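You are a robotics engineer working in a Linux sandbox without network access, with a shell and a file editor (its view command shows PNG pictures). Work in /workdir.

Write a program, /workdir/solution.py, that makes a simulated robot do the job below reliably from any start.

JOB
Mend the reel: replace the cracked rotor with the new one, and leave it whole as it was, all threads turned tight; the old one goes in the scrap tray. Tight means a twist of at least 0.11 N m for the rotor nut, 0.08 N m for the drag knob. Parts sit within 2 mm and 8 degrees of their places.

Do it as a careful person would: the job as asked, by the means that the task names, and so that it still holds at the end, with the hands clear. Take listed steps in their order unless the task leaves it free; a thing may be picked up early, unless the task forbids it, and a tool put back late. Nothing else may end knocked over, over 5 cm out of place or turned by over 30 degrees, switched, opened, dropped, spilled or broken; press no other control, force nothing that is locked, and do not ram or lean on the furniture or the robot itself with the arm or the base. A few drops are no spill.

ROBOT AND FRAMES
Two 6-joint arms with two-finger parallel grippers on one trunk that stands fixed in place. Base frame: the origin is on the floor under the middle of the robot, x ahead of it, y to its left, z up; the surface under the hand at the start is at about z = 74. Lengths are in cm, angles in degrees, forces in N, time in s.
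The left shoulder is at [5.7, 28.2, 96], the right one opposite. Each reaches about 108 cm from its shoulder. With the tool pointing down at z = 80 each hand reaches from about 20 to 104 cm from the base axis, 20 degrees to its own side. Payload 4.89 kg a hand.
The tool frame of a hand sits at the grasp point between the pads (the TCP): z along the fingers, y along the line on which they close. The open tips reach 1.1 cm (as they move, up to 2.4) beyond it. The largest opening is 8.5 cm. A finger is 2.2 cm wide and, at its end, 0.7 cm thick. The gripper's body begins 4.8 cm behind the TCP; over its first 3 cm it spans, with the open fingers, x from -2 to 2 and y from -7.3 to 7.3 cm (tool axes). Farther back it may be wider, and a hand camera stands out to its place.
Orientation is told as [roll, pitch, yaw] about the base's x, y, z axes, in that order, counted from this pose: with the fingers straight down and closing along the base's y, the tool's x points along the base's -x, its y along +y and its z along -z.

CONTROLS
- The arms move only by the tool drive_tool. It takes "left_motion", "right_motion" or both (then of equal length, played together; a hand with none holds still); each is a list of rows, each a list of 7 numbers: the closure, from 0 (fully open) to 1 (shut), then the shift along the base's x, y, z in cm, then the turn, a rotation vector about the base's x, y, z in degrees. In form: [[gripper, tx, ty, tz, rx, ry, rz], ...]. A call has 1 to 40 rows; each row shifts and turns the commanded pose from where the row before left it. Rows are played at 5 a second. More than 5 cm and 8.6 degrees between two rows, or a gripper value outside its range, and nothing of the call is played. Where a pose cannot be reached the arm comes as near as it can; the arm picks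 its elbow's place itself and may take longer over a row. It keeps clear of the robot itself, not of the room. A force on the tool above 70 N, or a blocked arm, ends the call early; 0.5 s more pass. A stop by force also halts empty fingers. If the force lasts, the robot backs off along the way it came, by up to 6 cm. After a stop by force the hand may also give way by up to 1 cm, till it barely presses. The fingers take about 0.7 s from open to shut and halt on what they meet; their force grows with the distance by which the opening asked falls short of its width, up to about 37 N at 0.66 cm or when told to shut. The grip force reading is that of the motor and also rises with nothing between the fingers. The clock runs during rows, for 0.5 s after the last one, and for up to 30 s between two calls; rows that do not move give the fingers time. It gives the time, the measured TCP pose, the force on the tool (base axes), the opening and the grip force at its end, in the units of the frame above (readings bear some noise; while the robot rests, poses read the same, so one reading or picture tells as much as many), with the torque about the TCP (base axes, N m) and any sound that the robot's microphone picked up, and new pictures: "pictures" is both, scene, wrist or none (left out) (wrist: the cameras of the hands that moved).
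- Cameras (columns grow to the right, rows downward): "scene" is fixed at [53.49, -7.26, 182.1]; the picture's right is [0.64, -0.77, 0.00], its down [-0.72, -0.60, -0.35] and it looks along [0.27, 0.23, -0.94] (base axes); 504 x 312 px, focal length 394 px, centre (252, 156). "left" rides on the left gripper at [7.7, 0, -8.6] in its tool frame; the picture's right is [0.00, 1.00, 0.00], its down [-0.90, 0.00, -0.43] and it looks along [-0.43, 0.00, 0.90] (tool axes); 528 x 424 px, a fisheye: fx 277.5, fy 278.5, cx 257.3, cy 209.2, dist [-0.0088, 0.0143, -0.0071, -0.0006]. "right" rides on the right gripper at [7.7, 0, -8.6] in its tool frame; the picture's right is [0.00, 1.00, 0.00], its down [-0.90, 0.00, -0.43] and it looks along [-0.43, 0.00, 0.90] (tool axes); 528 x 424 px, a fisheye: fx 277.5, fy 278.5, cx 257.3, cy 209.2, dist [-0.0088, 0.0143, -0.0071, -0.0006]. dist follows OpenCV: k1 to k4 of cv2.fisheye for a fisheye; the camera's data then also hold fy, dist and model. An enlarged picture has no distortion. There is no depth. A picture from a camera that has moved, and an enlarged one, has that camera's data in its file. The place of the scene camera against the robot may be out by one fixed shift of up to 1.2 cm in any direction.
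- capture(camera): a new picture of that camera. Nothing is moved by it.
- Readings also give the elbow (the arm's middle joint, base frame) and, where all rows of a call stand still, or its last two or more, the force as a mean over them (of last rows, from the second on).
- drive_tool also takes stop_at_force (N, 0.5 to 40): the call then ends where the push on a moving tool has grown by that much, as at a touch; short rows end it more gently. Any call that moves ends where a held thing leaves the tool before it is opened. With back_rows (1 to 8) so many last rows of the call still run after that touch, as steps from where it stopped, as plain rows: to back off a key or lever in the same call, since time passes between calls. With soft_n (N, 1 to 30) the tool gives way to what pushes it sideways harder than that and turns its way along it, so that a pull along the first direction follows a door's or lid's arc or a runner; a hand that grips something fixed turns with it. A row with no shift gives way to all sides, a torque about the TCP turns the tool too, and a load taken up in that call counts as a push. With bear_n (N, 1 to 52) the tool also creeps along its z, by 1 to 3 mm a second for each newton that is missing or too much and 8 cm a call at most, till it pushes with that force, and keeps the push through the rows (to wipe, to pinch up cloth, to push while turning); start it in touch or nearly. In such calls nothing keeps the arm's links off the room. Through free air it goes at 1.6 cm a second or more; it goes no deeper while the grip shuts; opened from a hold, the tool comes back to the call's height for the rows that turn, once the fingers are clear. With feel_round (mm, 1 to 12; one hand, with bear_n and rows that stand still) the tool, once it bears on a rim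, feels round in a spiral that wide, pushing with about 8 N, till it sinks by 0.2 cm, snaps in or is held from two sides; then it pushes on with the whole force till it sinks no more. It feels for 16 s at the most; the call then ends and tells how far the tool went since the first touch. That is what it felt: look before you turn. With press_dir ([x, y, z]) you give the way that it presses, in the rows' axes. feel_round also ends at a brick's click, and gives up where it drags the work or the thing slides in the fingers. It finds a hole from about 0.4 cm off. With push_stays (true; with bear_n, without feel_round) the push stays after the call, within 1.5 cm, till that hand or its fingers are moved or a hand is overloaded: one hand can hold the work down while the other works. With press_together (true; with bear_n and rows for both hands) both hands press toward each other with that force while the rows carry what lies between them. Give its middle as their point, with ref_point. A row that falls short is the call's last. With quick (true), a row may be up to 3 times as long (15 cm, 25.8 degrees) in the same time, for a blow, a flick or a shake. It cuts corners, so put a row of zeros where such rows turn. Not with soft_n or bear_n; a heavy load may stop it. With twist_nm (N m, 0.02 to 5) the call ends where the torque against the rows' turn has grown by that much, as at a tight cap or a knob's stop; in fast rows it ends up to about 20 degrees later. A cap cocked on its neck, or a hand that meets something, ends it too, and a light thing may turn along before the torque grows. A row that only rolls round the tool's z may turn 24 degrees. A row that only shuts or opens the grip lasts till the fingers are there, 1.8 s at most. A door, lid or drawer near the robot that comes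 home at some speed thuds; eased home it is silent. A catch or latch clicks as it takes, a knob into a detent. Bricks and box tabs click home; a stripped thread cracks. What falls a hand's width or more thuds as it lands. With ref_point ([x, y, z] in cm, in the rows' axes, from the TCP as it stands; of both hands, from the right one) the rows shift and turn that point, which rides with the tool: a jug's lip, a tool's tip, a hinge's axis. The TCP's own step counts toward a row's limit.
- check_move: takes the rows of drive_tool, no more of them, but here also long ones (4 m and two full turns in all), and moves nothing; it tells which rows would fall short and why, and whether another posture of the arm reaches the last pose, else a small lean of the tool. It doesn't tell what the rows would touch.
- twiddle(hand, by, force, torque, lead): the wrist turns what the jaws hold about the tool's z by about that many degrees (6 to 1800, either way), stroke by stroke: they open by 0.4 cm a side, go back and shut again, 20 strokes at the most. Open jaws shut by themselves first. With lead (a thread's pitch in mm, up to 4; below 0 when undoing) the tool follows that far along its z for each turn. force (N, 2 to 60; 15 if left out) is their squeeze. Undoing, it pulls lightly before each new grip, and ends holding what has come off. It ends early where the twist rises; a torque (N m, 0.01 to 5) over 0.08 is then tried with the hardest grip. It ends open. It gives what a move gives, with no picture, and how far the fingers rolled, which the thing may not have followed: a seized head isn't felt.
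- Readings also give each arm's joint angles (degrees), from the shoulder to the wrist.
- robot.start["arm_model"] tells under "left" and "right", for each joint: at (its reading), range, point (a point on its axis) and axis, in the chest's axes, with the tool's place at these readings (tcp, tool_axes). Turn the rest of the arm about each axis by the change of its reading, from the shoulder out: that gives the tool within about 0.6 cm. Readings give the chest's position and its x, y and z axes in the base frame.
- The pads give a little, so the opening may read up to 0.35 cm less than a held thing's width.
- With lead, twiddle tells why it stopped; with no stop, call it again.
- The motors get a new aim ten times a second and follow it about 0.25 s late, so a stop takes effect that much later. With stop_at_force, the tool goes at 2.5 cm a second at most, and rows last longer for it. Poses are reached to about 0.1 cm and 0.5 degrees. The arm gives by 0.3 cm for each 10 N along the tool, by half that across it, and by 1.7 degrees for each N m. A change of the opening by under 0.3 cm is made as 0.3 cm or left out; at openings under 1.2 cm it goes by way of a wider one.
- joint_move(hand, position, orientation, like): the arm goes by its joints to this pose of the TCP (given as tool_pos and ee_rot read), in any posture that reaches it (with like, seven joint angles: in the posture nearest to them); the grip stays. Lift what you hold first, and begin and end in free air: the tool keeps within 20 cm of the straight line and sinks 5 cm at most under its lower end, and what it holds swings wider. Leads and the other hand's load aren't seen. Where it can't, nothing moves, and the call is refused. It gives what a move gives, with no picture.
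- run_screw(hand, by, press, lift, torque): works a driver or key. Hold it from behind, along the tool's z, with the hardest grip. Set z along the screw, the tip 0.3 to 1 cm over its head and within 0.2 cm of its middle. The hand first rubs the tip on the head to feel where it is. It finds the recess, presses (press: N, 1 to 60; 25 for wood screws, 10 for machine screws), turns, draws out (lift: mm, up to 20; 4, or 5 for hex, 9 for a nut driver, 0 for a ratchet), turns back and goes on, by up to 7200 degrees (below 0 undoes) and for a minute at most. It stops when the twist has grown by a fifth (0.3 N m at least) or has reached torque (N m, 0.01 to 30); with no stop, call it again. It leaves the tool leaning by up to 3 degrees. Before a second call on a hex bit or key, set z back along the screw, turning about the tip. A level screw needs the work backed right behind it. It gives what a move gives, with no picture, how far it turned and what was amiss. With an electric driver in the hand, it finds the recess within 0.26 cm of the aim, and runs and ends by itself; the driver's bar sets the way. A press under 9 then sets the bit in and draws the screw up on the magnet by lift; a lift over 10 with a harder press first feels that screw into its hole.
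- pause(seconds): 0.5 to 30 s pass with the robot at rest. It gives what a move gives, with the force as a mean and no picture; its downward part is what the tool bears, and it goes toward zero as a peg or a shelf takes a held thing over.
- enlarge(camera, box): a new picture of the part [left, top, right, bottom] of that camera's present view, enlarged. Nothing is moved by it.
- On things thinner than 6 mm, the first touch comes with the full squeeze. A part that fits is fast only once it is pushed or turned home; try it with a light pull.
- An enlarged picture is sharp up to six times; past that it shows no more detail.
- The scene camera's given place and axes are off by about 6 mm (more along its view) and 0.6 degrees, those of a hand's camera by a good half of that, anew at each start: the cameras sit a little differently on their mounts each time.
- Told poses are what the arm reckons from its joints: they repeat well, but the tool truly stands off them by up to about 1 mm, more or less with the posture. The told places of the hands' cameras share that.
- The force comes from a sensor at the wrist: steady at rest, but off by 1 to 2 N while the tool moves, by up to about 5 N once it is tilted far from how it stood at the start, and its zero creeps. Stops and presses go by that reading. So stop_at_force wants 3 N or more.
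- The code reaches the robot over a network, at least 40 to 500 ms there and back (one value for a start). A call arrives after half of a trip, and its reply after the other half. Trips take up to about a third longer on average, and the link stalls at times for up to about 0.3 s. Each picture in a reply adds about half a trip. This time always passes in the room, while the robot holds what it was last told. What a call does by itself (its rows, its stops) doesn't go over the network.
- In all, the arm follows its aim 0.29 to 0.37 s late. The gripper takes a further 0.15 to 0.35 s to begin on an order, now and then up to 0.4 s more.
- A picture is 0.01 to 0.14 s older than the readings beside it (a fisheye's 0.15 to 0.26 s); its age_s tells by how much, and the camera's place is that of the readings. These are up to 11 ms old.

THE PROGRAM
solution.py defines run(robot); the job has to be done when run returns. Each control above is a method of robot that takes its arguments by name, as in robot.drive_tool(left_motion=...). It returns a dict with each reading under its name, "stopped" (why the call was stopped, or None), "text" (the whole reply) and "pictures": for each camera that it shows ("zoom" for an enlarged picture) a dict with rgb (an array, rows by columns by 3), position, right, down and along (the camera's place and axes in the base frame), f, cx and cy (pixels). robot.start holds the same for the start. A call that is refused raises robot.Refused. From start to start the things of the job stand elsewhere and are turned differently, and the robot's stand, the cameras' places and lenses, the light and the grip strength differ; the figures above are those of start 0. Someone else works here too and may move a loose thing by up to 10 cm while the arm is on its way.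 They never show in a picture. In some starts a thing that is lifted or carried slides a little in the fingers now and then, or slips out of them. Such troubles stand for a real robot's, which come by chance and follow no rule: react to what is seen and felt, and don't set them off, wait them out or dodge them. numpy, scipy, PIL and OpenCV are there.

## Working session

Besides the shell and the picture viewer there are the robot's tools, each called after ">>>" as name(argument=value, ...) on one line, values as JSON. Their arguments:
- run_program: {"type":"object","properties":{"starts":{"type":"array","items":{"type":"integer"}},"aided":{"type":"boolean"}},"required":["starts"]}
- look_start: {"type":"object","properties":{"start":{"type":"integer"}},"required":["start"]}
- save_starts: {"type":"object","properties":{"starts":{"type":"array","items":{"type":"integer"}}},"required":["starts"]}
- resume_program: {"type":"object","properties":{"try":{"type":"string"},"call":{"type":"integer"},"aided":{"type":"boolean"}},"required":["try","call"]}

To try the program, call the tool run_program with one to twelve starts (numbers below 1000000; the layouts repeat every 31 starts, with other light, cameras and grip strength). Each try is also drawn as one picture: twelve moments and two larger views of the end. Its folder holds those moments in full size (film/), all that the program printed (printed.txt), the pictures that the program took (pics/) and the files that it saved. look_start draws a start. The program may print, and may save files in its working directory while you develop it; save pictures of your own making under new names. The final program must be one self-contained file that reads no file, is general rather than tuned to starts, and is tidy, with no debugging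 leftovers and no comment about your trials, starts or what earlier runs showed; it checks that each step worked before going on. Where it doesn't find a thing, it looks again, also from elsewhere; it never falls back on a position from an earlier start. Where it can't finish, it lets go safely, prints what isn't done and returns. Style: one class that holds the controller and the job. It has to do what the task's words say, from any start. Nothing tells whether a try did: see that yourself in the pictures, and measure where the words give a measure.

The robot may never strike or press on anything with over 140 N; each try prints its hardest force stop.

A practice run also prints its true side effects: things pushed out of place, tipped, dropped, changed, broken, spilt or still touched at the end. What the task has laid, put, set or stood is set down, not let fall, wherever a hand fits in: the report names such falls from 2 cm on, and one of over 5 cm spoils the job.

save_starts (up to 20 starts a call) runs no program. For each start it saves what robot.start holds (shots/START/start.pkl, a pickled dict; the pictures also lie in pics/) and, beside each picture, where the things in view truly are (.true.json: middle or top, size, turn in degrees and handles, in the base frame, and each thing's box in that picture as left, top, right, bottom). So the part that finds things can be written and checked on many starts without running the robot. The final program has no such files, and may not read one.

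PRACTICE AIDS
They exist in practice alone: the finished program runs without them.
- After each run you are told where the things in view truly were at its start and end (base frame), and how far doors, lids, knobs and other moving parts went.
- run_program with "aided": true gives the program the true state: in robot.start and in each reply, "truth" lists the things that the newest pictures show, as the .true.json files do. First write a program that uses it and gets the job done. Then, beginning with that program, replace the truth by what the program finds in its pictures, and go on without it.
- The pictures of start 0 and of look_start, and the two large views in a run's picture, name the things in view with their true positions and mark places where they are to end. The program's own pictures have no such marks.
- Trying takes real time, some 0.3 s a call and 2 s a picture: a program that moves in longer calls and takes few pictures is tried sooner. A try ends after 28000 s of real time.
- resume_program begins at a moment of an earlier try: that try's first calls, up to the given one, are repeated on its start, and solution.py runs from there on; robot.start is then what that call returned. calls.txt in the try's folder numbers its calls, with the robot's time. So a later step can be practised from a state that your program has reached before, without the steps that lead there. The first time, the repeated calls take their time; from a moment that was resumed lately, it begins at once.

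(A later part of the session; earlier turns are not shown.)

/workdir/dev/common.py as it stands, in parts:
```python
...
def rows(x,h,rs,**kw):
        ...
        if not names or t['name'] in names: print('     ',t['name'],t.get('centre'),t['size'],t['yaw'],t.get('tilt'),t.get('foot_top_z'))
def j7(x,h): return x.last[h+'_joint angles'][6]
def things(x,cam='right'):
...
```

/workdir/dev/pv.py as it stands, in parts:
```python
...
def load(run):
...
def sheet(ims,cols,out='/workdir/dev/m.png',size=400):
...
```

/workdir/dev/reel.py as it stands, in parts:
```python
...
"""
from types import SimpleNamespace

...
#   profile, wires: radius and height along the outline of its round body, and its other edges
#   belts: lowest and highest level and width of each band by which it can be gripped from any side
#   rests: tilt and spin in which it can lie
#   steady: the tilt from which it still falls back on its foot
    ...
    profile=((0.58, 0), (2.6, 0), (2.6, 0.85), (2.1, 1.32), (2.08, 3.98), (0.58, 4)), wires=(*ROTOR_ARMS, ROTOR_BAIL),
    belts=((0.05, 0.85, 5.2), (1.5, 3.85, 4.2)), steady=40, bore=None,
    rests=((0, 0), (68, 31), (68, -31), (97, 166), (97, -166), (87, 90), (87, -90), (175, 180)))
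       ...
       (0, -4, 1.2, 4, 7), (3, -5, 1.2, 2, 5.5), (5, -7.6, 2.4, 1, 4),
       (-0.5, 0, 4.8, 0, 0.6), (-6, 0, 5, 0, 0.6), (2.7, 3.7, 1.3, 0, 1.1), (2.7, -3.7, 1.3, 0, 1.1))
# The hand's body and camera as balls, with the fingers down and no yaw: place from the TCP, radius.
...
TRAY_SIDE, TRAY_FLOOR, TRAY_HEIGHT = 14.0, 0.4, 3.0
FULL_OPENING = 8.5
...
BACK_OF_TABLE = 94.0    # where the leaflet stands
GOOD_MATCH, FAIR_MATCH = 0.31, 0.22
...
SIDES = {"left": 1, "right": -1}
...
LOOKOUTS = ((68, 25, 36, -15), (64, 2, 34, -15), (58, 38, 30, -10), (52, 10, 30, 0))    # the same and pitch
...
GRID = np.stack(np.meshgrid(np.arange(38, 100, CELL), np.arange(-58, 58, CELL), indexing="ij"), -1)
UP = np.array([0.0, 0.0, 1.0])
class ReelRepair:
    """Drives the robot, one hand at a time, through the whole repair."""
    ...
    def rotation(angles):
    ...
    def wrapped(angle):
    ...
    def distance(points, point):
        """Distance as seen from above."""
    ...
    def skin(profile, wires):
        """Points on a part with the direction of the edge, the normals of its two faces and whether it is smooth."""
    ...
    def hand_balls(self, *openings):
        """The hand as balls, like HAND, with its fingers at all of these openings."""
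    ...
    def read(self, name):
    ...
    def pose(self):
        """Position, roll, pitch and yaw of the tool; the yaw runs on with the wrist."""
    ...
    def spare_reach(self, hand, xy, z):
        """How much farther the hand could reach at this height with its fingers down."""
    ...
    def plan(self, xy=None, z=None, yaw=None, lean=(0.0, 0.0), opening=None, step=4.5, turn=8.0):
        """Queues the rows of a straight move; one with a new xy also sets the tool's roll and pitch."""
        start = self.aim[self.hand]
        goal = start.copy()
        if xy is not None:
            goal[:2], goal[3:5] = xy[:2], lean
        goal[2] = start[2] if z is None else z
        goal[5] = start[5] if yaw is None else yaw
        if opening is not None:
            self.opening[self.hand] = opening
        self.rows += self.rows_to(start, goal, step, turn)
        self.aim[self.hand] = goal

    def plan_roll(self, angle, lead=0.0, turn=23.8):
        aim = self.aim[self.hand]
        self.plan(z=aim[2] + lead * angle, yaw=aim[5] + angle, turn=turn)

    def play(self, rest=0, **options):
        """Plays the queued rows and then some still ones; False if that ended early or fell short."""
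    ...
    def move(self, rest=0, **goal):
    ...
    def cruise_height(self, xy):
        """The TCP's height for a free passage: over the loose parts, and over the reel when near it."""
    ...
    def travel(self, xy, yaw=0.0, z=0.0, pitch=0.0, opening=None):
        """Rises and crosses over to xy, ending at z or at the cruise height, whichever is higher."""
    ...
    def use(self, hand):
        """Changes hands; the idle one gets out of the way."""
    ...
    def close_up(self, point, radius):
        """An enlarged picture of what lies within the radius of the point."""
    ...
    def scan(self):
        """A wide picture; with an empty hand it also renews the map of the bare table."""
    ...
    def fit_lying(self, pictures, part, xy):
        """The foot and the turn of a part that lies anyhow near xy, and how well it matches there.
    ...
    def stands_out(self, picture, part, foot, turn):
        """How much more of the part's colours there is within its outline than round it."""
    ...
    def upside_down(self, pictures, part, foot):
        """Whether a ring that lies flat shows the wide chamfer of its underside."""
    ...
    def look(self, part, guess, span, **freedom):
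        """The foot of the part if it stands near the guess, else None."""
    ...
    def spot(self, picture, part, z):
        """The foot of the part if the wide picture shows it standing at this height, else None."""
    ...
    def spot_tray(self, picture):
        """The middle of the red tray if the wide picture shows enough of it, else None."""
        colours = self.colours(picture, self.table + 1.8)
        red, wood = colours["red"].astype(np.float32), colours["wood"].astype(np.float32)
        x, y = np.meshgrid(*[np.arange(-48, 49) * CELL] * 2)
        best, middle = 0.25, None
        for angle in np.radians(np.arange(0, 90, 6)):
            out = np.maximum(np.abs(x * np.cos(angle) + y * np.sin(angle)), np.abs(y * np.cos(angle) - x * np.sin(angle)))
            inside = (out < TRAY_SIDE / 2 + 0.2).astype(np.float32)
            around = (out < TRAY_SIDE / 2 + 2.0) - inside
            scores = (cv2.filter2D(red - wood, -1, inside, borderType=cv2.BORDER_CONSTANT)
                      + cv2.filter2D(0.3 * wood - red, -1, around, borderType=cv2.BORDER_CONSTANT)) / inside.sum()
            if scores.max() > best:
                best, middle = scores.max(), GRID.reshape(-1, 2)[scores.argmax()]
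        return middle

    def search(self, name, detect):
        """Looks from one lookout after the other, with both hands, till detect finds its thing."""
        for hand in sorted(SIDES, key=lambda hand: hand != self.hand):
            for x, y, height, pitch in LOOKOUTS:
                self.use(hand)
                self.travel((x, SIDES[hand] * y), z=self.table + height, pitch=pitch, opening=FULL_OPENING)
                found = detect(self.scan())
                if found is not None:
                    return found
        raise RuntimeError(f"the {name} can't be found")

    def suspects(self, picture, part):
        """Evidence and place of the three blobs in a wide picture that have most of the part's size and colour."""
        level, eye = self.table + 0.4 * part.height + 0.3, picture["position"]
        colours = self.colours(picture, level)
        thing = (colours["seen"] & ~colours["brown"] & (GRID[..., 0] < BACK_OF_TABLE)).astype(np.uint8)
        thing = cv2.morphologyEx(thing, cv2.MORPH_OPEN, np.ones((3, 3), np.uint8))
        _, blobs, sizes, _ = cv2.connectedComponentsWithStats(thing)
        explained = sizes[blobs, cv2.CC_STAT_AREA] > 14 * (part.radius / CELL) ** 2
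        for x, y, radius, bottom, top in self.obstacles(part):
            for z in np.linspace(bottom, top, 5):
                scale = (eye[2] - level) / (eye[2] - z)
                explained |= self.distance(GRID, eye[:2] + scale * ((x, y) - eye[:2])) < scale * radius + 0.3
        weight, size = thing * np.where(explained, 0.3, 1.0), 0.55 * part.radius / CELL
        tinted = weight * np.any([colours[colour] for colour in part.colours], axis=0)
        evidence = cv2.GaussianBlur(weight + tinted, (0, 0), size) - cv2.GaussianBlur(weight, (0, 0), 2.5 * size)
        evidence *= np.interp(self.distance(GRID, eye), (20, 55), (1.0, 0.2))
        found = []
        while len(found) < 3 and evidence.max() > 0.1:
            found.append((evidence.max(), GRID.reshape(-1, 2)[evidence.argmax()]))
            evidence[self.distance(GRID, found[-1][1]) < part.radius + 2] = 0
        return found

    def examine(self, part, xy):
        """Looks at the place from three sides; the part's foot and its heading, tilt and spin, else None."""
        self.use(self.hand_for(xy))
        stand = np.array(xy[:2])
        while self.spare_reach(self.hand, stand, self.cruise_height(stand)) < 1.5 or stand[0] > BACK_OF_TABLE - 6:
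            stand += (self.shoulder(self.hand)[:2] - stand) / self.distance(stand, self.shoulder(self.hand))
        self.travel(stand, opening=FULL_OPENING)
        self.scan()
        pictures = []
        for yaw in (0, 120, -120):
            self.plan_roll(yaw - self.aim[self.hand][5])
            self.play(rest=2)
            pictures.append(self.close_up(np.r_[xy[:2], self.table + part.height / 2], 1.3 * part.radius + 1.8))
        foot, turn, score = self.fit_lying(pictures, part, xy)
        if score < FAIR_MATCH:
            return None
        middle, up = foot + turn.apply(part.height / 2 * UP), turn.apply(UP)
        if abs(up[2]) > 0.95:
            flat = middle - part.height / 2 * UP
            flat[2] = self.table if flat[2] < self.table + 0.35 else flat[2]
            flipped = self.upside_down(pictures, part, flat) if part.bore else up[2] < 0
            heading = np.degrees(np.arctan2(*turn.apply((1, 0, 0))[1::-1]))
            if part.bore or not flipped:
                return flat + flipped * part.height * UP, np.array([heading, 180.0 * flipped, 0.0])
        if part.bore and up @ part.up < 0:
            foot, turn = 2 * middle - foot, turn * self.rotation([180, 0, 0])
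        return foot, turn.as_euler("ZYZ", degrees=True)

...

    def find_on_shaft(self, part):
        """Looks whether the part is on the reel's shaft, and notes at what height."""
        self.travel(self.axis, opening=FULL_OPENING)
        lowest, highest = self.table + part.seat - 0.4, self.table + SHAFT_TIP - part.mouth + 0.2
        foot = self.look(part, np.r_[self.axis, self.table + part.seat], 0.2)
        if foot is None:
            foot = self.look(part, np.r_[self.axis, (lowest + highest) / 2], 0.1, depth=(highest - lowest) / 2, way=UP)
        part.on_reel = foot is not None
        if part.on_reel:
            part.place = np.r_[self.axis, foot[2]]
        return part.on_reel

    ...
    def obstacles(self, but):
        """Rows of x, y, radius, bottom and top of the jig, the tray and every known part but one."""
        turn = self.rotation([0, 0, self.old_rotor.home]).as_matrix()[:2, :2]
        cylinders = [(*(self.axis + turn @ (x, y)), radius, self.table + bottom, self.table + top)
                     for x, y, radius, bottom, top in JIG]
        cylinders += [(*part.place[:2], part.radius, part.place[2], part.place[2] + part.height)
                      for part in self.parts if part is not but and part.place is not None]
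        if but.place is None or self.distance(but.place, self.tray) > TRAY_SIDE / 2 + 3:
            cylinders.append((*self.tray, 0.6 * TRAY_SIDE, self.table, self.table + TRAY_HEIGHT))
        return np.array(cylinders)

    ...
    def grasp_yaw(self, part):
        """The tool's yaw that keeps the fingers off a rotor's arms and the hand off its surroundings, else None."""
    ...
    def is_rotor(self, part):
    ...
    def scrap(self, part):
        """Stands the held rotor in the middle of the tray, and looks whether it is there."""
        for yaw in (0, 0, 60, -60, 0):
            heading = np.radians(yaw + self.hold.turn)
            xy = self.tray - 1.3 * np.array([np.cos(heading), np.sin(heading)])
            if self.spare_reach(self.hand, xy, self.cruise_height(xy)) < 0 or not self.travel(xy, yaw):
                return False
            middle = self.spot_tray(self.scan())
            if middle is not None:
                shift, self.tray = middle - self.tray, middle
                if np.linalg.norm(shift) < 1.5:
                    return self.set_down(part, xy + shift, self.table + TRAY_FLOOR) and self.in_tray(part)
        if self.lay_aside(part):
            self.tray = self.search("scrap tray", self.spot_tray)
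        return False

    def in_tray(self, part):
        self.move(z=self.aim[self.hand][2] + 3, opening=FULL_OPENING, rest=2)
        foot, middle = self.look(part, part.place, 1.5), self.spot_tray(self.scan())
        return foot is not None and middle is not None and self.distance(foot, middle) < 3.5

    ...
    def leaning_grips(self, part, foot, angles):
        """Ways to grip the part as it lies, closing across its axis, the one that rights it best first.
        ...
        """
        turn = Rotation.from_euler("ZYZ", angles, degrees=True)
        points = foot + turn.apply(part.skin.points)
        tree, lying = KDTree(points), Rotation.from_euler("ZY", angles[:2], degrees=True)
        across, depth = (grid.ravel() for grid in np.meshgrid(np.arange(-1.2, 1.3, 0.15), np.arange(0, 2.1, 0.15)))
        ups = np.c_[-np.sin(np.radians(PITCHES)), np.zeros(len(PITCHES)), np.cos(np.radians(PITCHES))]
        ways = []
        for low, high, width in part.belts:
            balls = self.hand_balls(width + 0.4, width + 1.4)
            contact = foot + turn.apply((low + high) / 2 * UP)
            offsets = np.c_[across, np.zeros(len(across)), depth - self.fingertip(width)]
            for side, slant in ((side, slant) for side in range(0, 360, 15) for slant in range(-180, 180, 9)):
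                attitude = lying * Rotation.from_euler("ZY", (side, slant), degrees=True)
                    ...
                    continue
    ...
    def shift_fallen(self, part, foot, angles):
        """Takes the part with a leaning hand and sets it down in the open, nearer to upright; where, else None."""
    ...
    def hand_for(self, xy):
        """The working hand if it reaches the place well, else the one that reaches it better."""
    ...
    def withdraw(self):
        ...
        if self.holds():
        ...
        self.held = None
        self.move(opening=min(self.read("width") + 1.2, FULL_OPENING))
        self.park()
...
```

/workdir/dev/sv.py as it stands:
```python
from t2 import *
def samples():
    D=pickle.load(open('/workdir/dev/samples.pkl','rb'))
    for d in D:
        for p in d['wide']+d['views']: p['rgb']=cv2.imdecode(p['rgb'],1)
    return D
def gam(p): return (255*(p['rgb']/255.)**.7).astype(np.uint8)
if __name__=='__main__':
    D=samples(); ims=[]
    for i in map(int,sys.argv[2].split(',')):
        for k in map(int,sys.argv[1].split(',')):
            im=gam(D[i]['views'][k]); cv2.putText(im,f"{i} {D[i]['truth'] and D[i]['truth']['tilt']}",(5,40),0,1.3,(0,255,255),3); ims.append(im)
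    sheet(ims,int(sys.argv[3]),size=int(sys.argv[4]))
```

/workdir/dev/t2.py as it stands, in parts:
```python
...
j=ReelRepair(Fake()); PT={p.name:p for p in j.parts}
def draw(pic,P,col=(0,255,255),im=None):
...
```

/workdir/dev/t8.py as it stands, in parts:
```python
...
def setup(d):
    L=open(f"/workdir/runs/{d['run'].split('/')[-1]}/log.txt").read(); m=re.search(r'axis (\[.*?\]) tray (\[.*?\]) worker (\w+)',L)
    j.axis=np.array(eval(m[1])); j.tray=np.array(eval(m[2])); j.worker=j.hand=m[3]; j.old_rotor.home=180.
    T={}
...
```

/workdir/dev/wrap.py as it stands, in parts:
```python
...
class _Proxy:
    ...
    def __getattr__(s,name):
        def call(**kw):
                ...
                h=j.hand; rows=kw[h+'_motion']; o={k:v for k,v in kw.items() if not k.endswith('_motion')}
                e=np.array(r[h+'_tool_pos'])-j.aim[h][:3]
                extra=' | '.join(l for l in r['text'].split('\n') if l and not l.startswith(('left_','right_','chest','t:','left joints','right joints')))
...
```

View /workdir/dev/m.png

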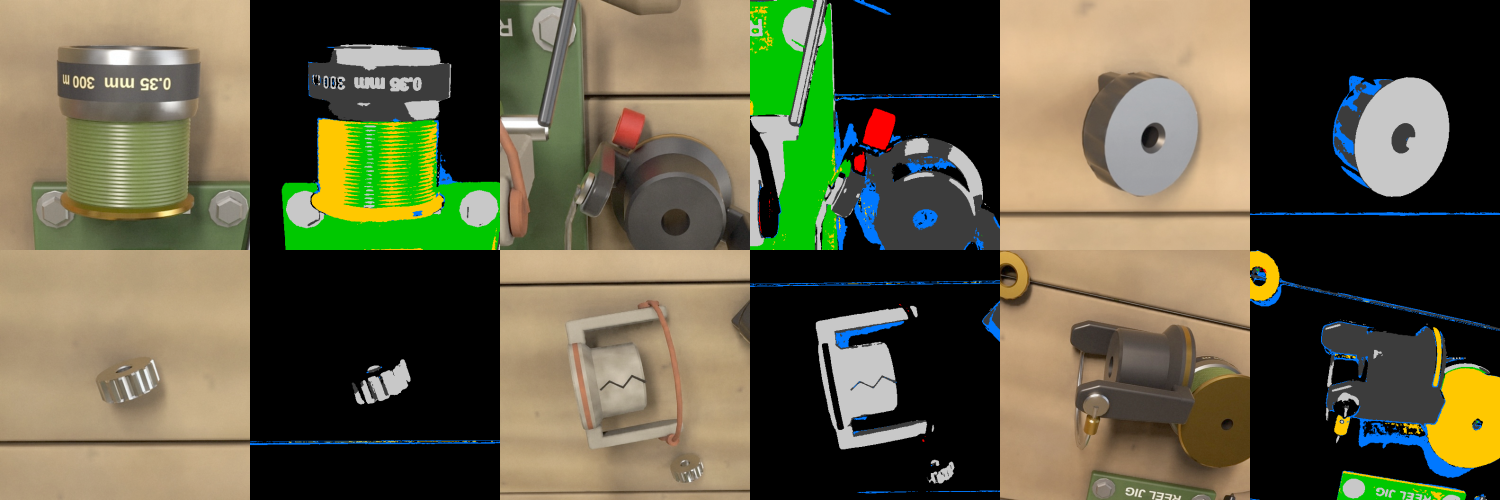

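```bash
cd /workdir/dev; python3 - <<'E'
s=open('reel.py').read()
def rep(a,b,n=1):
    global s
    assert s.count(a)==n,(a,s.count(a)); s=s.replace(a,b)
# tray with its angle
rep('"""The middle of the red tray if the wide picture shows enough of it, else None."""','"""The middle and the heading of the red tray if the wide picture shows enough of it, else None."""')
rep('''        best, middle = 0.25, None
        for angle in np.radians(np.arange(0, 90, 6)):
            out = np.maximum(np.abs(x * np.cos(angle) + y * np.sin(angle)), np.abs(y * np.cos(angle) - x * np.sin(angle)))
''','''        best, tray = 0.25, None
        for heading in range(0, 90, 6):
            cos, sin = np.cos(np.radians(heading)), np.sin(np.radians(heading))
            out = np.maximum(np.abs(x * cos - y * sin), np.abs(y * cos + x * sin))
''')
rep('''                best, middle = scores.max(), GRID.reshape(-1, 2)[scores.argmax()]
        return middle
''','''                best, tray = scores.max(), np.r_[GRID.reshape(-1, 2)[scores.argmax()], heading]
        return tray
''')
a=s.index('    def search(self'); b=s.index('    def suspects(self')
s=s[:a]+'''    def look_around(self):
        """Wide pictures from one lookout after the other, with both hands."""
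        for hand in sorted(SIDES, key=lambda hand: hand != self.hand):
            for x, y, height, pitch in LOOKOUTS:
                self.use(hand)
                self.travel((x, SIDES[hand] * y), z=self.table + height, pitch=pitch, opening=FULL_OPENING)
                yield self.scan()

    def search(self, name, detect):
        """Looks around till detect finds its thing in a picture."""
        for found in map(detect, self.look_around()):
            if found is not None:
                return found
        raise RuntimeError(f"the {name} can't be found")

'''+s[b:]
a=s.index('    def examine(self'); b=s.index('    def find_on_shaft(self')
s=s[:a]+'''    def leads(self, part, near):
        """Places where a lost part may be, the likeliest first; the hands look around for them as needed."""
        if near is not None:
            yield near
        self.travel(self.pose(), z=self.table + 24, opening=FULL_OPENING)
        doubtful = []
        for picture in chain([self.scan()], self.look_around()):
            upright, suspects = self.spot(picture, part, self.table), self.suspects(picture, part)
            yield from [] if upright is None else [upright]
            yield from (xy for evidence, xy in suspects if evidence > 0.45)
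            doubtful += suspects
        yield from (xy for _, xy in sorted(doubtful, key=lambda suspect: -suspect[0])[:12])

    def views_of(self, part, xy):
        """Close-ups from three sides of what lies at or near the place, and its middle as first seen."""
        self.use(self.hand_for(xy))
        stand, shoulder = np.array(xy[:2]), self.shoulder(self.hand)[:2]
        while self.spare_reach(self.hand, stand, self.cruise_height(stand)) < 1.5 or stand[0] > BACK_OF_TABLE - 6:
            stand += (shoulder - stand) / self.distance(stand, shoulder)
        self.travel(stand, opening=FULL_OPENING)
        nearby = [place for _, place in self.suspects(self.scan(), part) if self.distance(place, xy) < part.radius + 2]
        xy, pictures = nearby[0] if nearby else xy[:2], []
        for yaw in (0, 120, -120):
            self.plan_roll(yaw - self.aim[self.hand][5])
            self.play(rest=2)
            pictures.append(self.close_up(np.r_[xy, self.table + part.height / 2], 1.3 * part.radius + 1.8))
        return pictures, xy

    def examine(self, part, xy):
        """The foot of the part and its heading, tilt and spin if it lies near the place, else None."""
        pictures, xy = self.views_of(part, xy)
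        foot, turn, score = self.fit_lying(pictures, part, xy)
        middle, up = foot + turn.apply(part.height / 2 * UP), turn.apply(UP)
        contrast = np.median([self.stands_out(picture, part, foot, turn) for picture in pictures])
        if score < FAIR_MATCH or contrast < (0.25 if self.is_rotor(part) else 0.45):
            return None
        for x, y, radius, bottom, top in self.obstacles(part):
            if self.distance(middle, (x, y)) < min(radius, 3.6) and bottom < middle[2] < top:
                return None
        if abs(up[2]) > 0.95:
            flat = middle - part.height / 2 * UP
            flat[2] = self.table if flat[2] < self.table + 0.35 else flat[2]
            flipped = self.upside_down(pictures, part, flat) if part.bore else up[2] < 0
            heading = np.degrees(np.arctan2(*turn.apply((1, 0, 0))[1::-1]))
            if part.bore or not flipped:
                return flat + flipped * part.height * UP, np.array([heading, 180.0 * flipped, 0.0])
        if part.bore and up @ part.up < 0:
            foot, turn = 2 * middle - foot, turn * self.rotation([180, 0, 0])
        return foot, turn.as_euler("ZYZ", degrees=True)

    def find(self, part, near=None):
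        """Finds how a loose part lies: near a given place, in the hand's view, or else anywhere."""
        part.place, part.on_reel, dismissed = None, False, []
        for xy in self.leads(part, near):
            if all(self.distance(xy, other) > 1.5 for other in dismissed):
                lie = self.examine(part, xy)
                if lie is not None:
                    return lie
                dismissed.append(xy)
        raise RuntimeError(f"the {part.name} can't be found")

'''+s[b:]
rep('from types import','from itertools import chain\nfrom types import')
rep('''        if but.place is None or self.distance(but.place, self.tray) > TRAY_SIDE / 2 + 3:
            cylinders.append((*self.tray, 0.6 * TRAY_SIDE, self.table, self.table + TRAY_HEIGHT))
''','''        wall = [(TRAY_SIDE / 2, y, 0) for y in np.linspace(-TRAY_SIDE / 2, TRAY_SIDE / 2, 10, endpoint=False)]
        for heading in self.tray[2] + np.arange(0, 360, 90):
            cylinders += [(*(self.tray[:2] + point[:2]), 1.0, self.table, self.table + TRAY_HEIGHT)
                          for point in self.rotation([0, 0, heading]).apply(wall)]
''')
rep("xy = self.tray - 1.3 *","xy = self.tray[:2] - 1.3 *")
rep('''            middle = self.spot_tray(self.scan())
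            if middle is not None:
                shift, self.tray = middle - self.tray, middle
''','''            tray = self.spot_tray(self.scan())
            if tray is not None:
                shift, self.tray = (tray - self.tray)[:2], tray
''')
rep('''        foot, middle = self.look(part, part.place, 1.5), self.spot_tray(self.scan())
        return foot is not None and middle is not None and self.distance(foot, middle) < 3.5''','''        foot, tray = self.look(part, part.place, 1.5), self.spot_tray(self.scan())
        return foot is not None and tray is not None and self.distance(foot, tray) < 3.5''')
open('reel.py','w').write(s)
s=open('t8.py').read()
s=s.replace("j.old_rotor.home=180.","j.old_rotor.home=180.; j.tray=np.r_[j.tray[:2],0]\n    for w in d['wide']:\n        t=j.spot_tray(w)\n        if t is not None and j.distance(t,j.tray)<1.5: j.tray=t")
open('t8.py','w').write(s)
E
cat > t11.py <<'E'
from t8 import *
D=samples(); ims=[]
for i,k in ((11,1),(21,1),(5,0)):
    d=D[i]; setup(d); w=d['wide'][k]; big=dict(w,rgb=cv2.resize(w['rgb'],None,fx=2,fy=2,interpolation=cv2.INTER_CUBIC),f=2*w['f'],fy=2*w['fy'],cx=2*w['cx']+.5,cy=2*w['cy']+.5); im=gam(big); print(j.tray)
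    for x,y,r,b,t in j.obstacles(PT['spool']):
        if t<78:
            a=np.linspace(0,6.3,int(12*r)+6); im=draw(big,np.c_[x+r*np.cos(a),y+r*np.sin(a),0*a+t],im=im)
    ims.append(im[60:700,0:640])
sheet(ims,3,size=520)
E
python3 t11.py
```

```text
[ 80.75 -23.     0.  ]
[79.75 -4.25 36.  ]
[ 75.25 -17.5    0.  ]
```

View /workdir/dev/m.png

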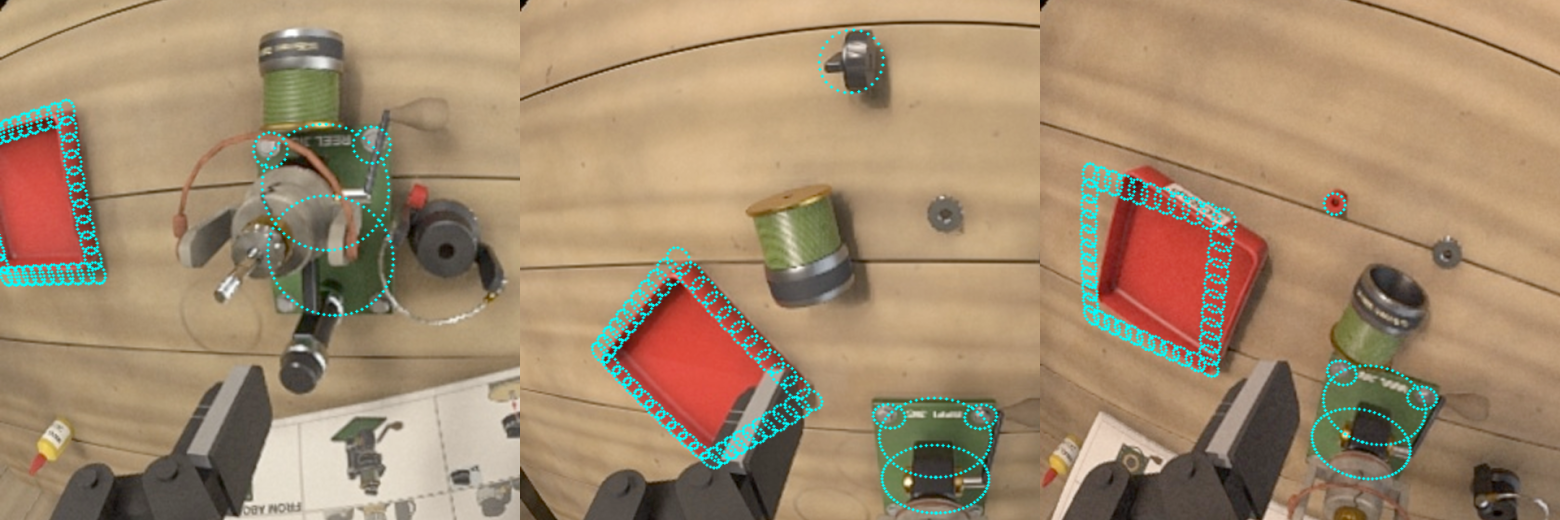

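```bash
cd /workdir/dev; python3 - <<'E'
s=open('reel.py').read()
a="(-0.5, 0, 4.8, 0, 0.6), (-6, 0, 5, 0, 0.6), (2.7, 3.7, 1.3, 0, 1.1), (2.7, -3.7, 1.3, 0, 1.1))"
assert a in s
s=s.replace(a,"(-0.5, 0, 4.8, 0, 0.6), (-6, 0, 5, 0, 0.6), *((x, y, 1.2, 0, 1.1) for x in (2.7, -9.9) for y in (-3.7, 3.7)))")
open('reel.py','w').write(s)
E
cat > t12.py <<'E'
from t8 import *
import time,warnings
D=samples(); res=pickle.load(open('poses.pkl','rb'))
for i,d in enumerate(D):
    setup(d); p=PT[d['name']]; f,R=res[i]
    with warnings.catch_warnings():
        warnings.simplefilter('ignore'); a=R.as_euler('ZYZ',degrees=True)
    if p.bore and d['truth']['tilt']>170: m=f+R.apply(p.height/2*UP); f=np.r_[m[:2],74+p.height]; a=np.array([0,180.,0])
    t0=time.time(); W=j.leaning_grips(p,f,a); dt=time.time()-t0
    if W:
        w=W[0]; lean=np.degrees(np.arccos(j.rotation(w.pose[3:]).apply(UP)[2]))
        drop=w.height-74-( -(j.rotation([0,w.pitch,0]).apply((j.rotation(w.pose[3:]).inv().apply(f+Rotation.from_euler('ZYZ',a,degrees=True).apply(p.skin.points)-w.pose[:3])))[:,2].min()))
        print(i,d['name'][-5:],'tilt%.0f n%d cost%.2f w%.1f lean%.0f rpy%s slant%d pitch%d ->tilt%.0f drop%.2f off%s %.1fs'%(a[1],len(W),w.cost,w.width,lean,w.pose[3:].round(),w.slant,w.pitch,abs(j.wrapped(w.pitch-w.slant)),drop,w.offset.round(2),dt))
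    else: print(i,d['name'][-5:],'tilt%.0f NONE %.1fs'%(a[1],dt))
E
python3 t12.py | sort -s -k2,2
```

```text
1  knob tilt141 n173 cost2.25 w3.8 lean51 rpy[  0. -51.  94.] slant90 pitch54 ->tilt36 drop-0.00 off[-0.45  0.   -1.81] 2.3s
3  knob tilt142 n153 cost2.32 w3.8 lean43 rpy[  0. -43. -53.] slant99 pitch54 ->tilt45 drop0.00 off[-0.45  0.   -1.66] 2.1s
9  knob tilt142 n132 cost2.26 w3.8 lean52 rpy[  0. -52.  50.] slant90 pitch54 ->tilt36 drop0.00 off[-0.6   0.   -1.81] 1.8s
19  knob tilt90 n114 cost1.02 w3.8 lean54 rpy[  0.  54. -92.] slant-36 pitch-30 ->tilt6 drop0.00 off[-0.45  0.   -1.66] 2.0s
22  knob tilt142 n156 cost2.32 w3.8 lean43 rpy[  0. -43.  97.] slant99 pitch54 ->tilt45 drop0.00 off[-0.45  0.   -1.66] 2.0s
28  knob tilt176 n217 cost5.86 w3.8 lean41 rpy[-0. 41. -8.] slant-135 pitch-45 ->tilt90 drop0.00 off[-0.45  0.   -1.66] 6.8s
33  knob tilt87 n85 cost1.01 w3.8 lean33 rpy[  0. -33. 128.] slant54 pitch54 ->tilt0 drop0.01 off[ 0.6   0.   -1.81] 1.9s
37  knob tilt107 n106 cost1.25 w3.8 lean53 rpy[  0.  53. -57.] slant-54 pitch-45 ->tilt9 drop-0.00 off[-0.45  0.   -1.66] 2.1s
8 pacer tilt84 n34 cost1.32 w1.6 lean12 rpy[  0. -12.  -9.] slant72 pitch54 ->tilt18 drop0.00 off[ 0.6   0.   -1.95] 0.2s
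11 pacer tilt86 NONE 0.3s
17 pacer tilt84 n39 cost1.44 w1.6 lean12 rpy[   0.  -12. -131.] slant72 pitch54 ->tilt18 drop0.00 off[ 0.45  0.   -2.1 ] 0.2s
24 pacer tilt180 n228 cost6.75 w1.6 lean54 rpy[  0.  54. -60.] slant-126 pitch-36 ->tilt90 drop0.41 off[ 0.75  0.   -2.25] 1.0s
29 pacer tilt180 n208 cost6.75 w1.6 lean54 rpy[  0.  54. -60.] slant-126 pitch-36 ->tilt90 drop0.41 off[ 0.75  0.   -2.25] 1.1s
35 pacer tilt91 n15 cost1.79 w1.6 lean37 rpy[ 0. 37. 25.] slant-54 pitch-30 ->tilt24 drop0.03 off[ 0.3   0.   -2.25] 0.1s
6 r nut tilt180 n222 cost6.26 w2.5 lean54 rpy[  0.  54. -45.] slant-126 pitch-36 ->tilt90 drop-0.00 off[ 0.75  0.   -2.22] 1.0s
13 r nut tilt89 n24 cost1.19 w2.5 lean35 rpy[  0. -35.  22.] slant54 pitch51 ->tilt3 drop0.00 off[ 0.6   0.   -2.07] 0.4s
25 r nut tilt180 n143 cost6.26 w2.5 lean54 rpy[  0.  54. -60.] slant-126 pitch-36 ->tilt90 drop-0.00 off[ 0.75  0.   -2.22] 1.0s
30 r nut tilt180 n197 cost6.26 w2.5 lean54 rpy[ 0. 54.  0.] slant-126 pitch-36 ->tilt90 drop0.00 off[ 0.75  0.   -2.22] 1.0s
39 r nut tilt180 n8 cost8.30 w2.5 lean0 rpy[ 0.  0. 15.] slant-180 pitch54 ->tilt126 drop-0.00 off[ 1.05  0.   -2.07] 1.1s
7 rotor tilt96 n36 cost5.51 w5.2 lean30 rpy[ 30.   2. -46.] slant99 pitch9 ->tilt90 drop0.00 off[-0.6  0.  -1.6] 1.1s
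14 rotor tilt98 n38 cost5.49 w5.2 lean31 rpy[30. -8. 87.] slant-108 pitch-18 ->tilt90 drop0.00 off[ 0.45  0.   -1.45] 1.0s
15 rotor tilt69 n80 cost0.70 w4.2 lean52 rpy[ 21. -48. -98.] slant18 pitch18 ->tilt0 drop-0.00 off[ 0.3   0.   -1.61] 2.5s
26 rotor tilt68 n42 cost1.02 w5.2 lean30 rpy[-28.  10.  -9.] slant-54 pitch-45 ->tilt9 drop-0.00 off[-0.45  0.   -1.45] 1.3s
27 rotor tilt97 n29 cost5.49 w5.2 lean31 rpy[ 30.   8. -76.] slant108 pitch18 ->tilt90 drop-0.00 off[-0.3   0.   -1.45] 1.1s
31 rotor tilt96 NONE 0.6s
32 rotor tilt85 n116 cost1.21 w4.2 lean49 rpy[ -0.  49. -87.] slant-36 pitch-36 ->tilt0 drop0.00 off[-0.9   0.   -2.06] 8.2s
36 rotor tilt68 n50 cost0.69 w4.2 lean51 rpy[ 21.  47. -16.] slant-18 pitch-18 ->tilt0 drop0.00 off[-0.45  0.   -1.61] 1.9s
40 rotor tilt68 n72 cost0.68 w4.2 lean50 rpy[-21. -47. -80.] slant18 pitch18 ->tilt0 drop-0.00 off[ 0.45  0.   -1.61] 2.6s
41 rotor tilt97 n27 cost3.55 w5.2 lean34 rpy[ 31. -15.  17.] slant81 pitch54 ->tilt27 drop0.38 off[-1.05  0.   -1.6 ] 0.6s
0 spool tilt88 n174 cost0.88 w5.3 lean52 rpy[  0. -52.   2.] slant36 pitch36 ->tilt0 drop0.00 off[ 0.3   0.   -1.43] 5.2s
2 spool tilt91 n178 cost0.91 w5.3 lean46 rpy[  0. -46.  11.] slant45 pitch45 ->tilt0 drop-0.00 off[ 0.45  0.   -1.43] 4.8s
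4 spool tilt92 n135 cost1.40 w5.3 lean41 rpy[34. 25.  4.] slant-63 pitch-45 ->tilt18 drop-0.00 off[-0.3   0.   -1.43] 6.0s
10 spool tilt83 n80 cost5.07 w5.3 lean7 rpy[ 0. -7. -1.] slant-90 pitch0 ->tilt90 drop0.00 off[-0.45  0.   -1.43] 5.7s
16 spool tilt90 n135 cost1.39 w5.3 lean40 rpy[33. 23.  8.] slant-63 pitch-45 ->tilt18 drop-0.00 off[-0.3   0.   -1.43] 5.4s
20 spool tilt90 n171 cost0.90 w5.3 lean45 rpy[  0. -45.  10.] slant45 pitch45 ->tilt0 drop-0.00 off[ 0.45  0.   -1.43] 5.1s
23 spool tilt89 n158 cost0.89 w5.3 lean44 rpy[  0. -44. -15.] slant45 pitch45 ->tilt0 drop0.00 off[ 0.45  0.   -1.43] 4.5s
34 spool tilt91 n157 cost0.93 w5.3 lean48 rpy[21. 44. -4.] slant-45 pitch-45 ->tilt0 drop0.00 off[-0.45  0.   -1.43] 4.9s
38 spool tilt90 n171 cost0.90 w5.3 lean36 rpy[  0. -36.  -6.] slant54 pitch54 ->tilt0 drop-0.00 off[ 0.45  0.   -1.43] 5.0s
42 spool tilt90 n136 cost1.16 w5.3 lean38 rpy[ 18.  34. -10.] slant-54 pitch-42 ->tilt12 drop-0.00 off[ 0.3   0.   -1.43] 4.9s
5 wheel tilt180 n135 cost6.44 w2.3 lean54 rpy[ -0.  54. 135.] slant-126 pitch-36 ->tilt90 drop0.13 off[ 0.9   0.   -2.23] 0.9s
12 wheel tilt87 n32 cost1.18 w2.3 lean24 rpy[  0. -24.  19.] slant63 pitch54 ->tilt9 drop0.01 off[ 0.6   0.   -1.93] 0.3s
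18 wheel tilt86 n31 cost1.17 w2.3 lean23 rpy[  0. -23. -11.] slant63 pitch54 ->tilt9 drop0.01 off[ 0.6   0.   -1.93] 0.4s
21 wheel tilt180 n135 cost6.76 w2.3 lean45 rpy[  0. -45.   0.] slant135 pitch45 ->tilt90 drop0.25 off[-0.75  0.   -2.23] 0.9s
```

```bash
cd /workdir/dev; python3 - <<'E'
s=open('reel.py').read()
def rep(a,b,n=1):
    global s
    assert s.count(a)==n,(a,s.count(a)); s=s.replace(a,b)
rep("#   belts: lowest and highest level and width of each band by which it can be gripped from any side\n",
    "#   belts: lowest and highest level and width of each band by which it can be gripped; a rotor's widest is its arms\n")
rep("belts=((0.05, 0.85, 5.2), (1.5, 3.85, 4.2)),","belts=((0.05, 0.85, 5.2), (1.5, 3.85, 4.2), (1.4, 3.8, 7.8)),")
rep("balls = self.hand_balls(width + 0.4, width + 1.4)\n","""balls = self.hand_balls(width + 0.4, min(width + 1.4, FULL_OPENING))
            sides = angles[2] + np.array([0, 180]) if width > 7 else range(0, 360, 15)
""")
rep("for side, slant in ((side, slant) for side in range(0, 360, 15) for slant in range(-180, 180, 9)):","for side, slant in product(sides, range(-180, 180, 9)):")
rep("import chain","import chain, product")
rep("            self.opening[self.hand] = opening\n","            self.opening[self.hand] = min(opening, FULL_OPENING)\n")
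rep("self.move(opening=min(self.read(\"width\") + 1.2, FULL_OPENING))","self.move(opening=self.read(\"width\") + 1.2)")
open('reel.py','w').write(s)
E
python3 t12.py | grep rotor
cat > t13.py <<'E'
from t8 import *
import copy,warnings
class Bot:
    class Refused(Exception): pass
    def __init__(s,d):
        s.start=j.robot.start; s.st=copy.deepcopy({k:v for k,v in s.start.items() if k!='pictures'}); s.d=d; s.k=0; s.rows=0; s.yaw={'left':0,'right':0}; s.checks=0
    def check_move(s,**kw): s.checks+=1; return dict(text='ok')
    def capture(s,camera): return dict(pictures={camera:s.d['wide'][1]})
    def enlarge(s,camera,box): s.k+=1; return dict(pictures={'zoom':s.d['views'][(0,3,4)[s.k%3]]})
    def drive_tool(s,**kw):
        h=j.hand; rows=np.array(kw[h+'_motion']); s.rows+=len(rows)
        assert (rows[:,0]>=0).all() and (rows[:,0]<=1).all() and np.linalg.norm(rows[:,1:4],axis=1).max()<=5
        R=j.rotation(s.st[h+'_ee_rot']); p=np.array(s.st[h+'_tool_pos'])
        for r in rows:
            ax=R.apply(UP); a=np.linalg.norm(r[4:]); assert a<=8.6 or (a<=24 and abs(r[4:]@ax)/a>.999),(r,ax)
            R=Rotation.from_rotvec(r[4:],degrees=True)*R; p=p+r[1:4]; s.yaw[h]+=r[4:]@ax
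        s.st[h+'_ee_rot']=R.as_euler('xyz',degrees=True).tolist(); s.st[h+'_tool_pos']=p.tolist()
        s.st[h+'_joint angles'][6]=SIDES[h]*s.yaw[h]
        s.st[h+'_width']=max(8.5*(1-rows[-1,0]),s.w); s.st['stopped']=None
        return copy.deepcopy(s.st)
D=samples()
tl=ReelRepair.take_leaning
def tl2(self,part,way): self.robot.w=way.width-.1; return tl(self,part,way)
ReelRepair.take_leaning=tl2
for i in map(int,sys.argv[1:]):
    d=D[i]; setup(d); b=Bot(d); b.w=0; j.robot=b; j.state=b.st; j.aim[j.hand]=j.pose(); p=PT[d['name']]; j.held=None
    try:
        foot,ang=j.find(p); p.place=foot; r=j.shift_fallen(p,foot,ang)
        print(i,p.name,foot.round(1),ang.round(),d['truth']['centre'],r,b.rows,b.checks,j.pose().round(1))
    except RuntimeError as e: print(i,e)
E
python3 t13.py 0 1 5 7 8 10 11 12 24 28 31 33 39
```

```text
7 rotor tilt96 n58 cost0.97 w7.8 lean52 rpy[-22. -49. -36.] slant45 pitch45 ->tilt0 drop-0.00 off[-0.45  0.   -0.77] 1.7s
14 rotor tilt98 n61 cost0.99 w7.8 lean54 rpy[-17.  52.  84.] slant-45 pitch-45 ->tilt0 drop0.00 off[ 0.15  0.   -0.77] 1.8s
15 rotor tilt69 n101 cost0.70 w4.2 lean52 rpy[ 21. -48. -98.] slant18 pitch18 ->tilt0 drop-0.00 off[ 0.3   0.   -1.61] 3.5s
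26 rotor tilt68 n53 cost0.73 w7.8 lean46 rpy[35. 32. 42.] slant-27 pitch-27 ->tilt0 drop-0.00 off[-0.15  0.   -0.77] 1.7s
27 rotor tilt97 n50 cost0.99 w7.8 lean54 rpy[ 21.  51. 110.] slant-45 pitch-45 ->tilt0 drop0.00 off[ 0.15  0.   -0.77] 1.6s
31 rotor tilt96 n11 cost0.97 w7.8 lean52 rpy[ 19. -49.  -1.] slant45 pitch45 ->tilt0 drop0.00 off[-0.45  0.   -0.77] 0.9s
32 rotor tilt85 n116 cost1.21 w4.2 lean49 rpy[ -0.  49. -87.] slant-36 pitch-36 ->tilt0 drop0.00 off[-0.9   0.   -2.06] 8.7s
36 rotor tilt68 n69 cost0.69 w4.2 lean51 rpy[ 21.  47. -16.] slant-18 pitch-18 ->tilt0 drop0.00 off[-0.45  0.   -1.61] 2.6s
40 rotor tilt68 n94 cost0.68 w4.2 lean50 rpy[-21. -47. -80.] slant18 pitch18 ->tilt0 drop-0.00 off[ 0.45  0.   -1.61] 3.1s
41 rotor tilt97 n39 cost1.00 w7.8 lean46 rpy[-20. -42.  34.] slant54 pitch54 ->tilt0 drop-0.00 off[-0.45  0.   -0.77] 0.8s
0 spool [68.1 12.3 76.7] [-177.   89.    5.] [64.9, 12.1, 76.8] [55.5  18.25] 167 2 [55.5 22.5 90.   0.  -0.  90. ]
1 drag knob [47.   6.9 76.2] [-86. 142.  91.] [47.1, 6.1, 75.2] [57.75       18.91202348] 169 2 [57.7 25.1 90.   0.   0.  90. ]
5 click wheel [66.   6.3 75. ] [ -9. 180.   0.] [66.0, 6.2, 74.4] [59.5  4. ] 178 2 [59.5 -1.  90.6  0.  -0.  90. ]
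7 new rotor [57.9 29.6 76.7] [ 129.   96. -165.] [56.2, 32.3, 77.4] [70. 25.] 161 2 [70.  29.4 90.  -0.  -0.  90. ]
8 spool spacer [ 53.5 -10.1  74.8] [171.  81.  27.] [53.0, -10.0, 74.8] [ 59.5 -13. ] 147 2 [ 59.5 -18.3  90.    0.    0.  -90. ]Traceback (most recent call last):
  File "/workdir/dev/t13.py", line 28, in <module>
    foot,ang=j.find(p); p.place=foot; r=j.shift_fallen(p,foot,ang)
             ~~~~~~^^^
  File "/workdir/dev/reel.py", line 668, in find
    for xy in self.leads(part, near):
              ~~~~~~~~~~^^^^^^^^^^^^
  File "/workdir/dev/reel.py", line 621, in leads
    for picture in chain([self.scan()], self.look_around()):
                   ~~~~~^^^^^^^^^^^^^^^^^^^^^^^^^^^^^^^^^^^
  File "/workdir/dev/reel.py", line 583, in look_around
    self.travel((x, SIDES[hand] * y), z=self.table + height, pitch=pitch, opening=FULL_OPENING)
    ~~~~~~~~~~~^^^^^^^^^^^^^^^^^^^^^^^^^^^^^^^^^^^^^^^^^^^^^^^^^^^^^^^^^^^^^^^^^^^^^^^^^^^^^^^^
  File "/workdir/dev/reel.py", line 333, in travel
    return self.play(rest=1)
           ~~~~~~~~~^^^^^^^^
  File "/workdir/dev/reel.py", line 278, in play
    self.state = self.robot.drive_tool(**{f"{self.hand}_motion": rows[first:first + 40]}, **options)
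                 ~~~~~~~~~~~~~~~~~~~~~^^^^^^^^^^^^^^^^^^^^^^^^^^^^^^^^^^^^^^^^^^^^^^^^^^^^^^^^^^^^^^
  File "/workdir/dev/t13.py", line 15, in drive_tool
    ax=R.apply(UP); a=np.linalg.norm(r[4:]); assert a<=8.6 or (a<=24 and abs(r[4:]@ax)/a>.999),(r,ax)
                                                    ^^^^^^^^^^^^^^^^^^^^^^^^^^^^^^^^^^^^^^^^^^
AssertionError: (array([  0.     ,   0.     ,   0.     ,   0.     ,   0.     ,   0.     ,
       -22.49999]), array([-2.58819382e-01,  8.32667268e-17,  9.65925736e-01]))
```

```bash
cd /workdir/dev; python3 - <<'E'
s=open('reel.py').read()
def rep(a,b,n=1):
    global s
    assert s.count(a)==n,(a,s.count(a)); s=s.replace(a,b)
rep("""        self.plan(z=aim[2] + lead * angle, yaw=aim[5] + angle, turn=turn)
""","""        self.plan(z=aim[2] + lead * angle, yaw=aim[5] + angle, turn=turn if np.hypot(*aim[3:5]) < 2 else min(turn, 8))
""")
open('reel.py','w').write(s)
s=open('t13.py').read()
s=s.replace("j.aim[j.hand]=j.pose(); ","h=j.hand; j.rows=[]\n    for j.hand in SIDES: j.aim[j.hand]=j.pose()\n    j.hand=h; ")
open('t13.py','w').write(s)
E
grep -n "roll" /dev/null; python3 t13.py 10 11 12 24 28 31 33 39
cat > t14.py <<'E'
from t2 import *
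import json,glob
for n in range(20):
    T={}
    for f in glob.glob(f'/workdir/shots/{n}/pics/*.true.json')+glob.glob(f'/workdir/shots/{n}/*.true.json'):
        x=json.load(open(f)); x=x if isinstance(x,list) else x.get('things',x)
        for t in x: T[t['name']]=t
    if n==0: print(list(T))
    try:
        j.axis=np.array(T['spool']['centre'][:2]); t=T['rotor']; tr=[v for k,v in T.items() if 'tray' in k][0]
    except Exception as e: print(n,'missing',e); continue
    j.tray=np.r_[tr['centre'][:2],tr['yaw']]; j.old_rotor.home=180
    b=np.radians(t['yaw']-90); p=j.new_rotor; p.place=np.r_[np.array(t['centre'][:2])-1.3*np.array([np.cos(b),np.sin(b)]),74]; p.heading=t['yaw']-90
    j.old_rotor.place=None; j.hand='left'
    y=j.grasp_yaw(p); print(n,p.place.round(1),j.axis,round(p.heading),y,None if y is None else np.abs(j.wrapped(2*(y+90-p.heading)))/2)
E
python3 t14.py
```

```text
10 the spool can't be found
11 the spool spacer lies where the hand can't take it
12 click wheel [63.6  5.5 75.2] [-161.   87.    3.] [63.3, 5.4, 75.2] [62.  5.] 158 2 [62.  10.3 92.7  0.  -0.  90. ]
24 spool spacer [39.7  6.4 75. ] [-16. 180.   0.] [39.6, 6.4, 74.5] [57.25 15.75] 168 2 [ 57.2  20.6  90.    0.   -0.  -90. ]
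28 drag knob [58.1 -3.5 76.4] [ 71. 177.   1.] [58.1, -3.4, 75.2] [62.     5.575] 156 2 [ 62.   -0.6  92.6   0.    0.  -90. ]
31 cracked rotor [57.3 18.  76.7] [-167.   96.  167.] [54.2, 17.0, 77.5] [ 48.25 -13.  ] 165 2 [48.2 -8.6 90.  -0.  -0.  90. ]
33 drag knob [67.   5.1 75.9] [-53.  87.  14.] [67.7, 4.1, 75.8] [60.    5.25] 181 2 [60.  10.4 91.   0.   0.  90. ]
39 rotor nut [74.  11.5 75. ] [-123.  180.    0.] [74.0, 11.4, 74.5] [64.75 13.5 ] 185 2 [64.8 18.6 91.6  0.   0.  90. ]
['rotor', 'spool', 'drag knob', 'cracked rotor', 'scrap']
0 missing list index out of range
1 missing list index out of range
2 missing list index out of range
3 missing list index out of range
4 missing list index out of range
5 [86.7 31.6 74. ] [82. -5.] -114 -24.0 0.0
6 missing list index out of range
7 [77.8 13.9 74. ] [82. -5.] -109 -18.0 1.0
8 missing list index out of range
9 missing list index out of range
10 missing list index out of range
11 missing list index out of range
12 missing list index out of range
13 missing list index out of range
14 missing list index out of range
15 missing list index out of range
16 missing list index out of range
17 missing list index out of range
18 missing list index out of range
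19 missing list index out of range
```

```bash
cd /workdir/dev; sed -i "s/if 'tray' in k/if 'scrap' in k/" t14.py; python3 t14.py; cat > t15.py <<'E'
from t8 import *
D=samples(); d=D[10]; setup(d); p=PT['spool']; pics=[d['views'][k] for k in (0,3,4)]
for w in d['wide']: print(j.suspects(w,p))
print(d['truth'])
for xy in (d['truth']['centre'],):
    f,R,s=j.fit_lying(pics,p,np.array(xy)); print(f,s,[j.stands_out(q,p,f,R) for q in pics])
E
python3 t15.py
```

```text
['rotor', 'spool', 'drag knob', 'cracked rotor', 'scrap']
[(np.float64(1.133548330709741), array([73.  ,  4.75])), (np.float64(0.23789508476626076), array([52.25,  9.75])), (np.float64(0.22094919983802888), array([ 75.5, -22.5]))]
[(np.float64(0.36433284994750337), array([85.  , 13.25])), (np.float64(0.3626513874575674), array([79.25,  3.5 ])), (np.float64(0.3505749687765718), array([74.  ,  4.75]))]
{'name': 'spool', 'centre': [74.8, 4.4, 77.1], 'size': [5.5, 5.5, 6.2], 'yaw': -89.0, 'tilt': 83, 'foot_top_z': [73.4, 80.8], 'at': 187.5}
[71.65094163  4.3367905  76.63185898] 0.40455839532373883 [np.float64(0.5974780211336073), np.float64(0.6053981584489749), np.float64(0.6083227203696113)]Traceback (most recent call last):
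  File "/workdir/dev/t14.py", line 12, in <module>
    j.tray=np.r_[tr['centre'][:2],tr['yaw']]; j.old_rotor.home=180
                 ~~^^^^^^^^^^
KeyError: 'centre'
```

```bash
cd /workdir/dev; python3 - <<'E'
s=open('reel.py').read()
def rep(a,b,n=1):
    global s
    assert s.count(a)==n,(a,s.count(a)); s=s.replace(a,b)
rep("key=lambda suspect: -suspect[0])[:12])","key=lambda suspect: -suspect[0]))")
rep("""            if all(self.distance(xy, other) > 1.5 for other in dismissed):
                lie""","""            if len(dismissed) < 12 and all(self.distance(xy, other) > 1.5 for other in dismissed):
                lie""")
open('reel.py','w').write(s)
E
python3 t13.py 10; sed -i "s/np.r_\[tr\['centre'\]\[:2\],tr\['yaw'\]\]/np.r_[[v for k,v in tr.items() if k in ('top','centre','top_centre','middle')][0][:2],tr.get('yaw',0)]/" t14.py;  python3 t14.py || grep -h -A12 '"scrap"' /workdir/shots/0/pics/*scene*.true.json | head -30
```

```text
10 spool [71.6  4.3 76.6] [-1. 83. -9.] [74.8, 4.4, 77.1] [62.5    7.225] 351 2 [62.5  5.5 93.6 -0.  -0.  90. ]
['rotor', 'spool', 'drag knob', 'cracked rotor', 'scrap']
0 [87.9 23.2 74. ] [82. 15.] -77 2.0 11.0
1 [78.8 47.  74. ] [82. 15.] 69 -20.0 1.0
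2 [89. 20. 74.] [82.  5.] -222 48.0 0.0
3 [83.8 26.6 74. ] [82. -5.] -8 82.0 0.0
4 [86.2 13.9 74. ] [82.  5.] -27 -116.0 1.0
5 [86.7 31.6 74. ] [82. -5.] -114 -24.0 0.0
6 [72.6 30.8 74. ] [82.  5.] -119 -28.0 1.0
7 [77.8 13.9 74. ] [82. -5.] -109 -18.0 1.0
8 [70.9 25.  74. ] [87. 15.] -253 16.0 1.0
9 [70.2 35.9 74. ] [82. 10.] -125 -34.0 1.0
10 [63.4 22.  74. ] [82.  5.] -11 78.0 1.0
11 [76.4 40.8 74. ] [82.  5.] 60 -30.0 0.0
12 [70.1  0.4 74. ] [82.  5.] 20 -70.0 0.0
13 [79.7 27.4 74. ] [82. 15.] -98 16.0 24.0
14 [81.5 16.1 74. ] [82. -5.] -238 32.0 0.0
15 [82.  33.6 74. ] [82.  5.] -136 -46.0 0.0
16 [77.9 23.2 74. ] [82.  5.] -177 -86.0 1.0
17 [77.8 30.6 74. ] [82.  5.] -232 38.0 0.0
18 [87.2 22.  74. ] [82. 10.] -172 -82.0 0.0
19 [85.3 19.  74. ] [82.  5.] -188 82.0 0.0
```

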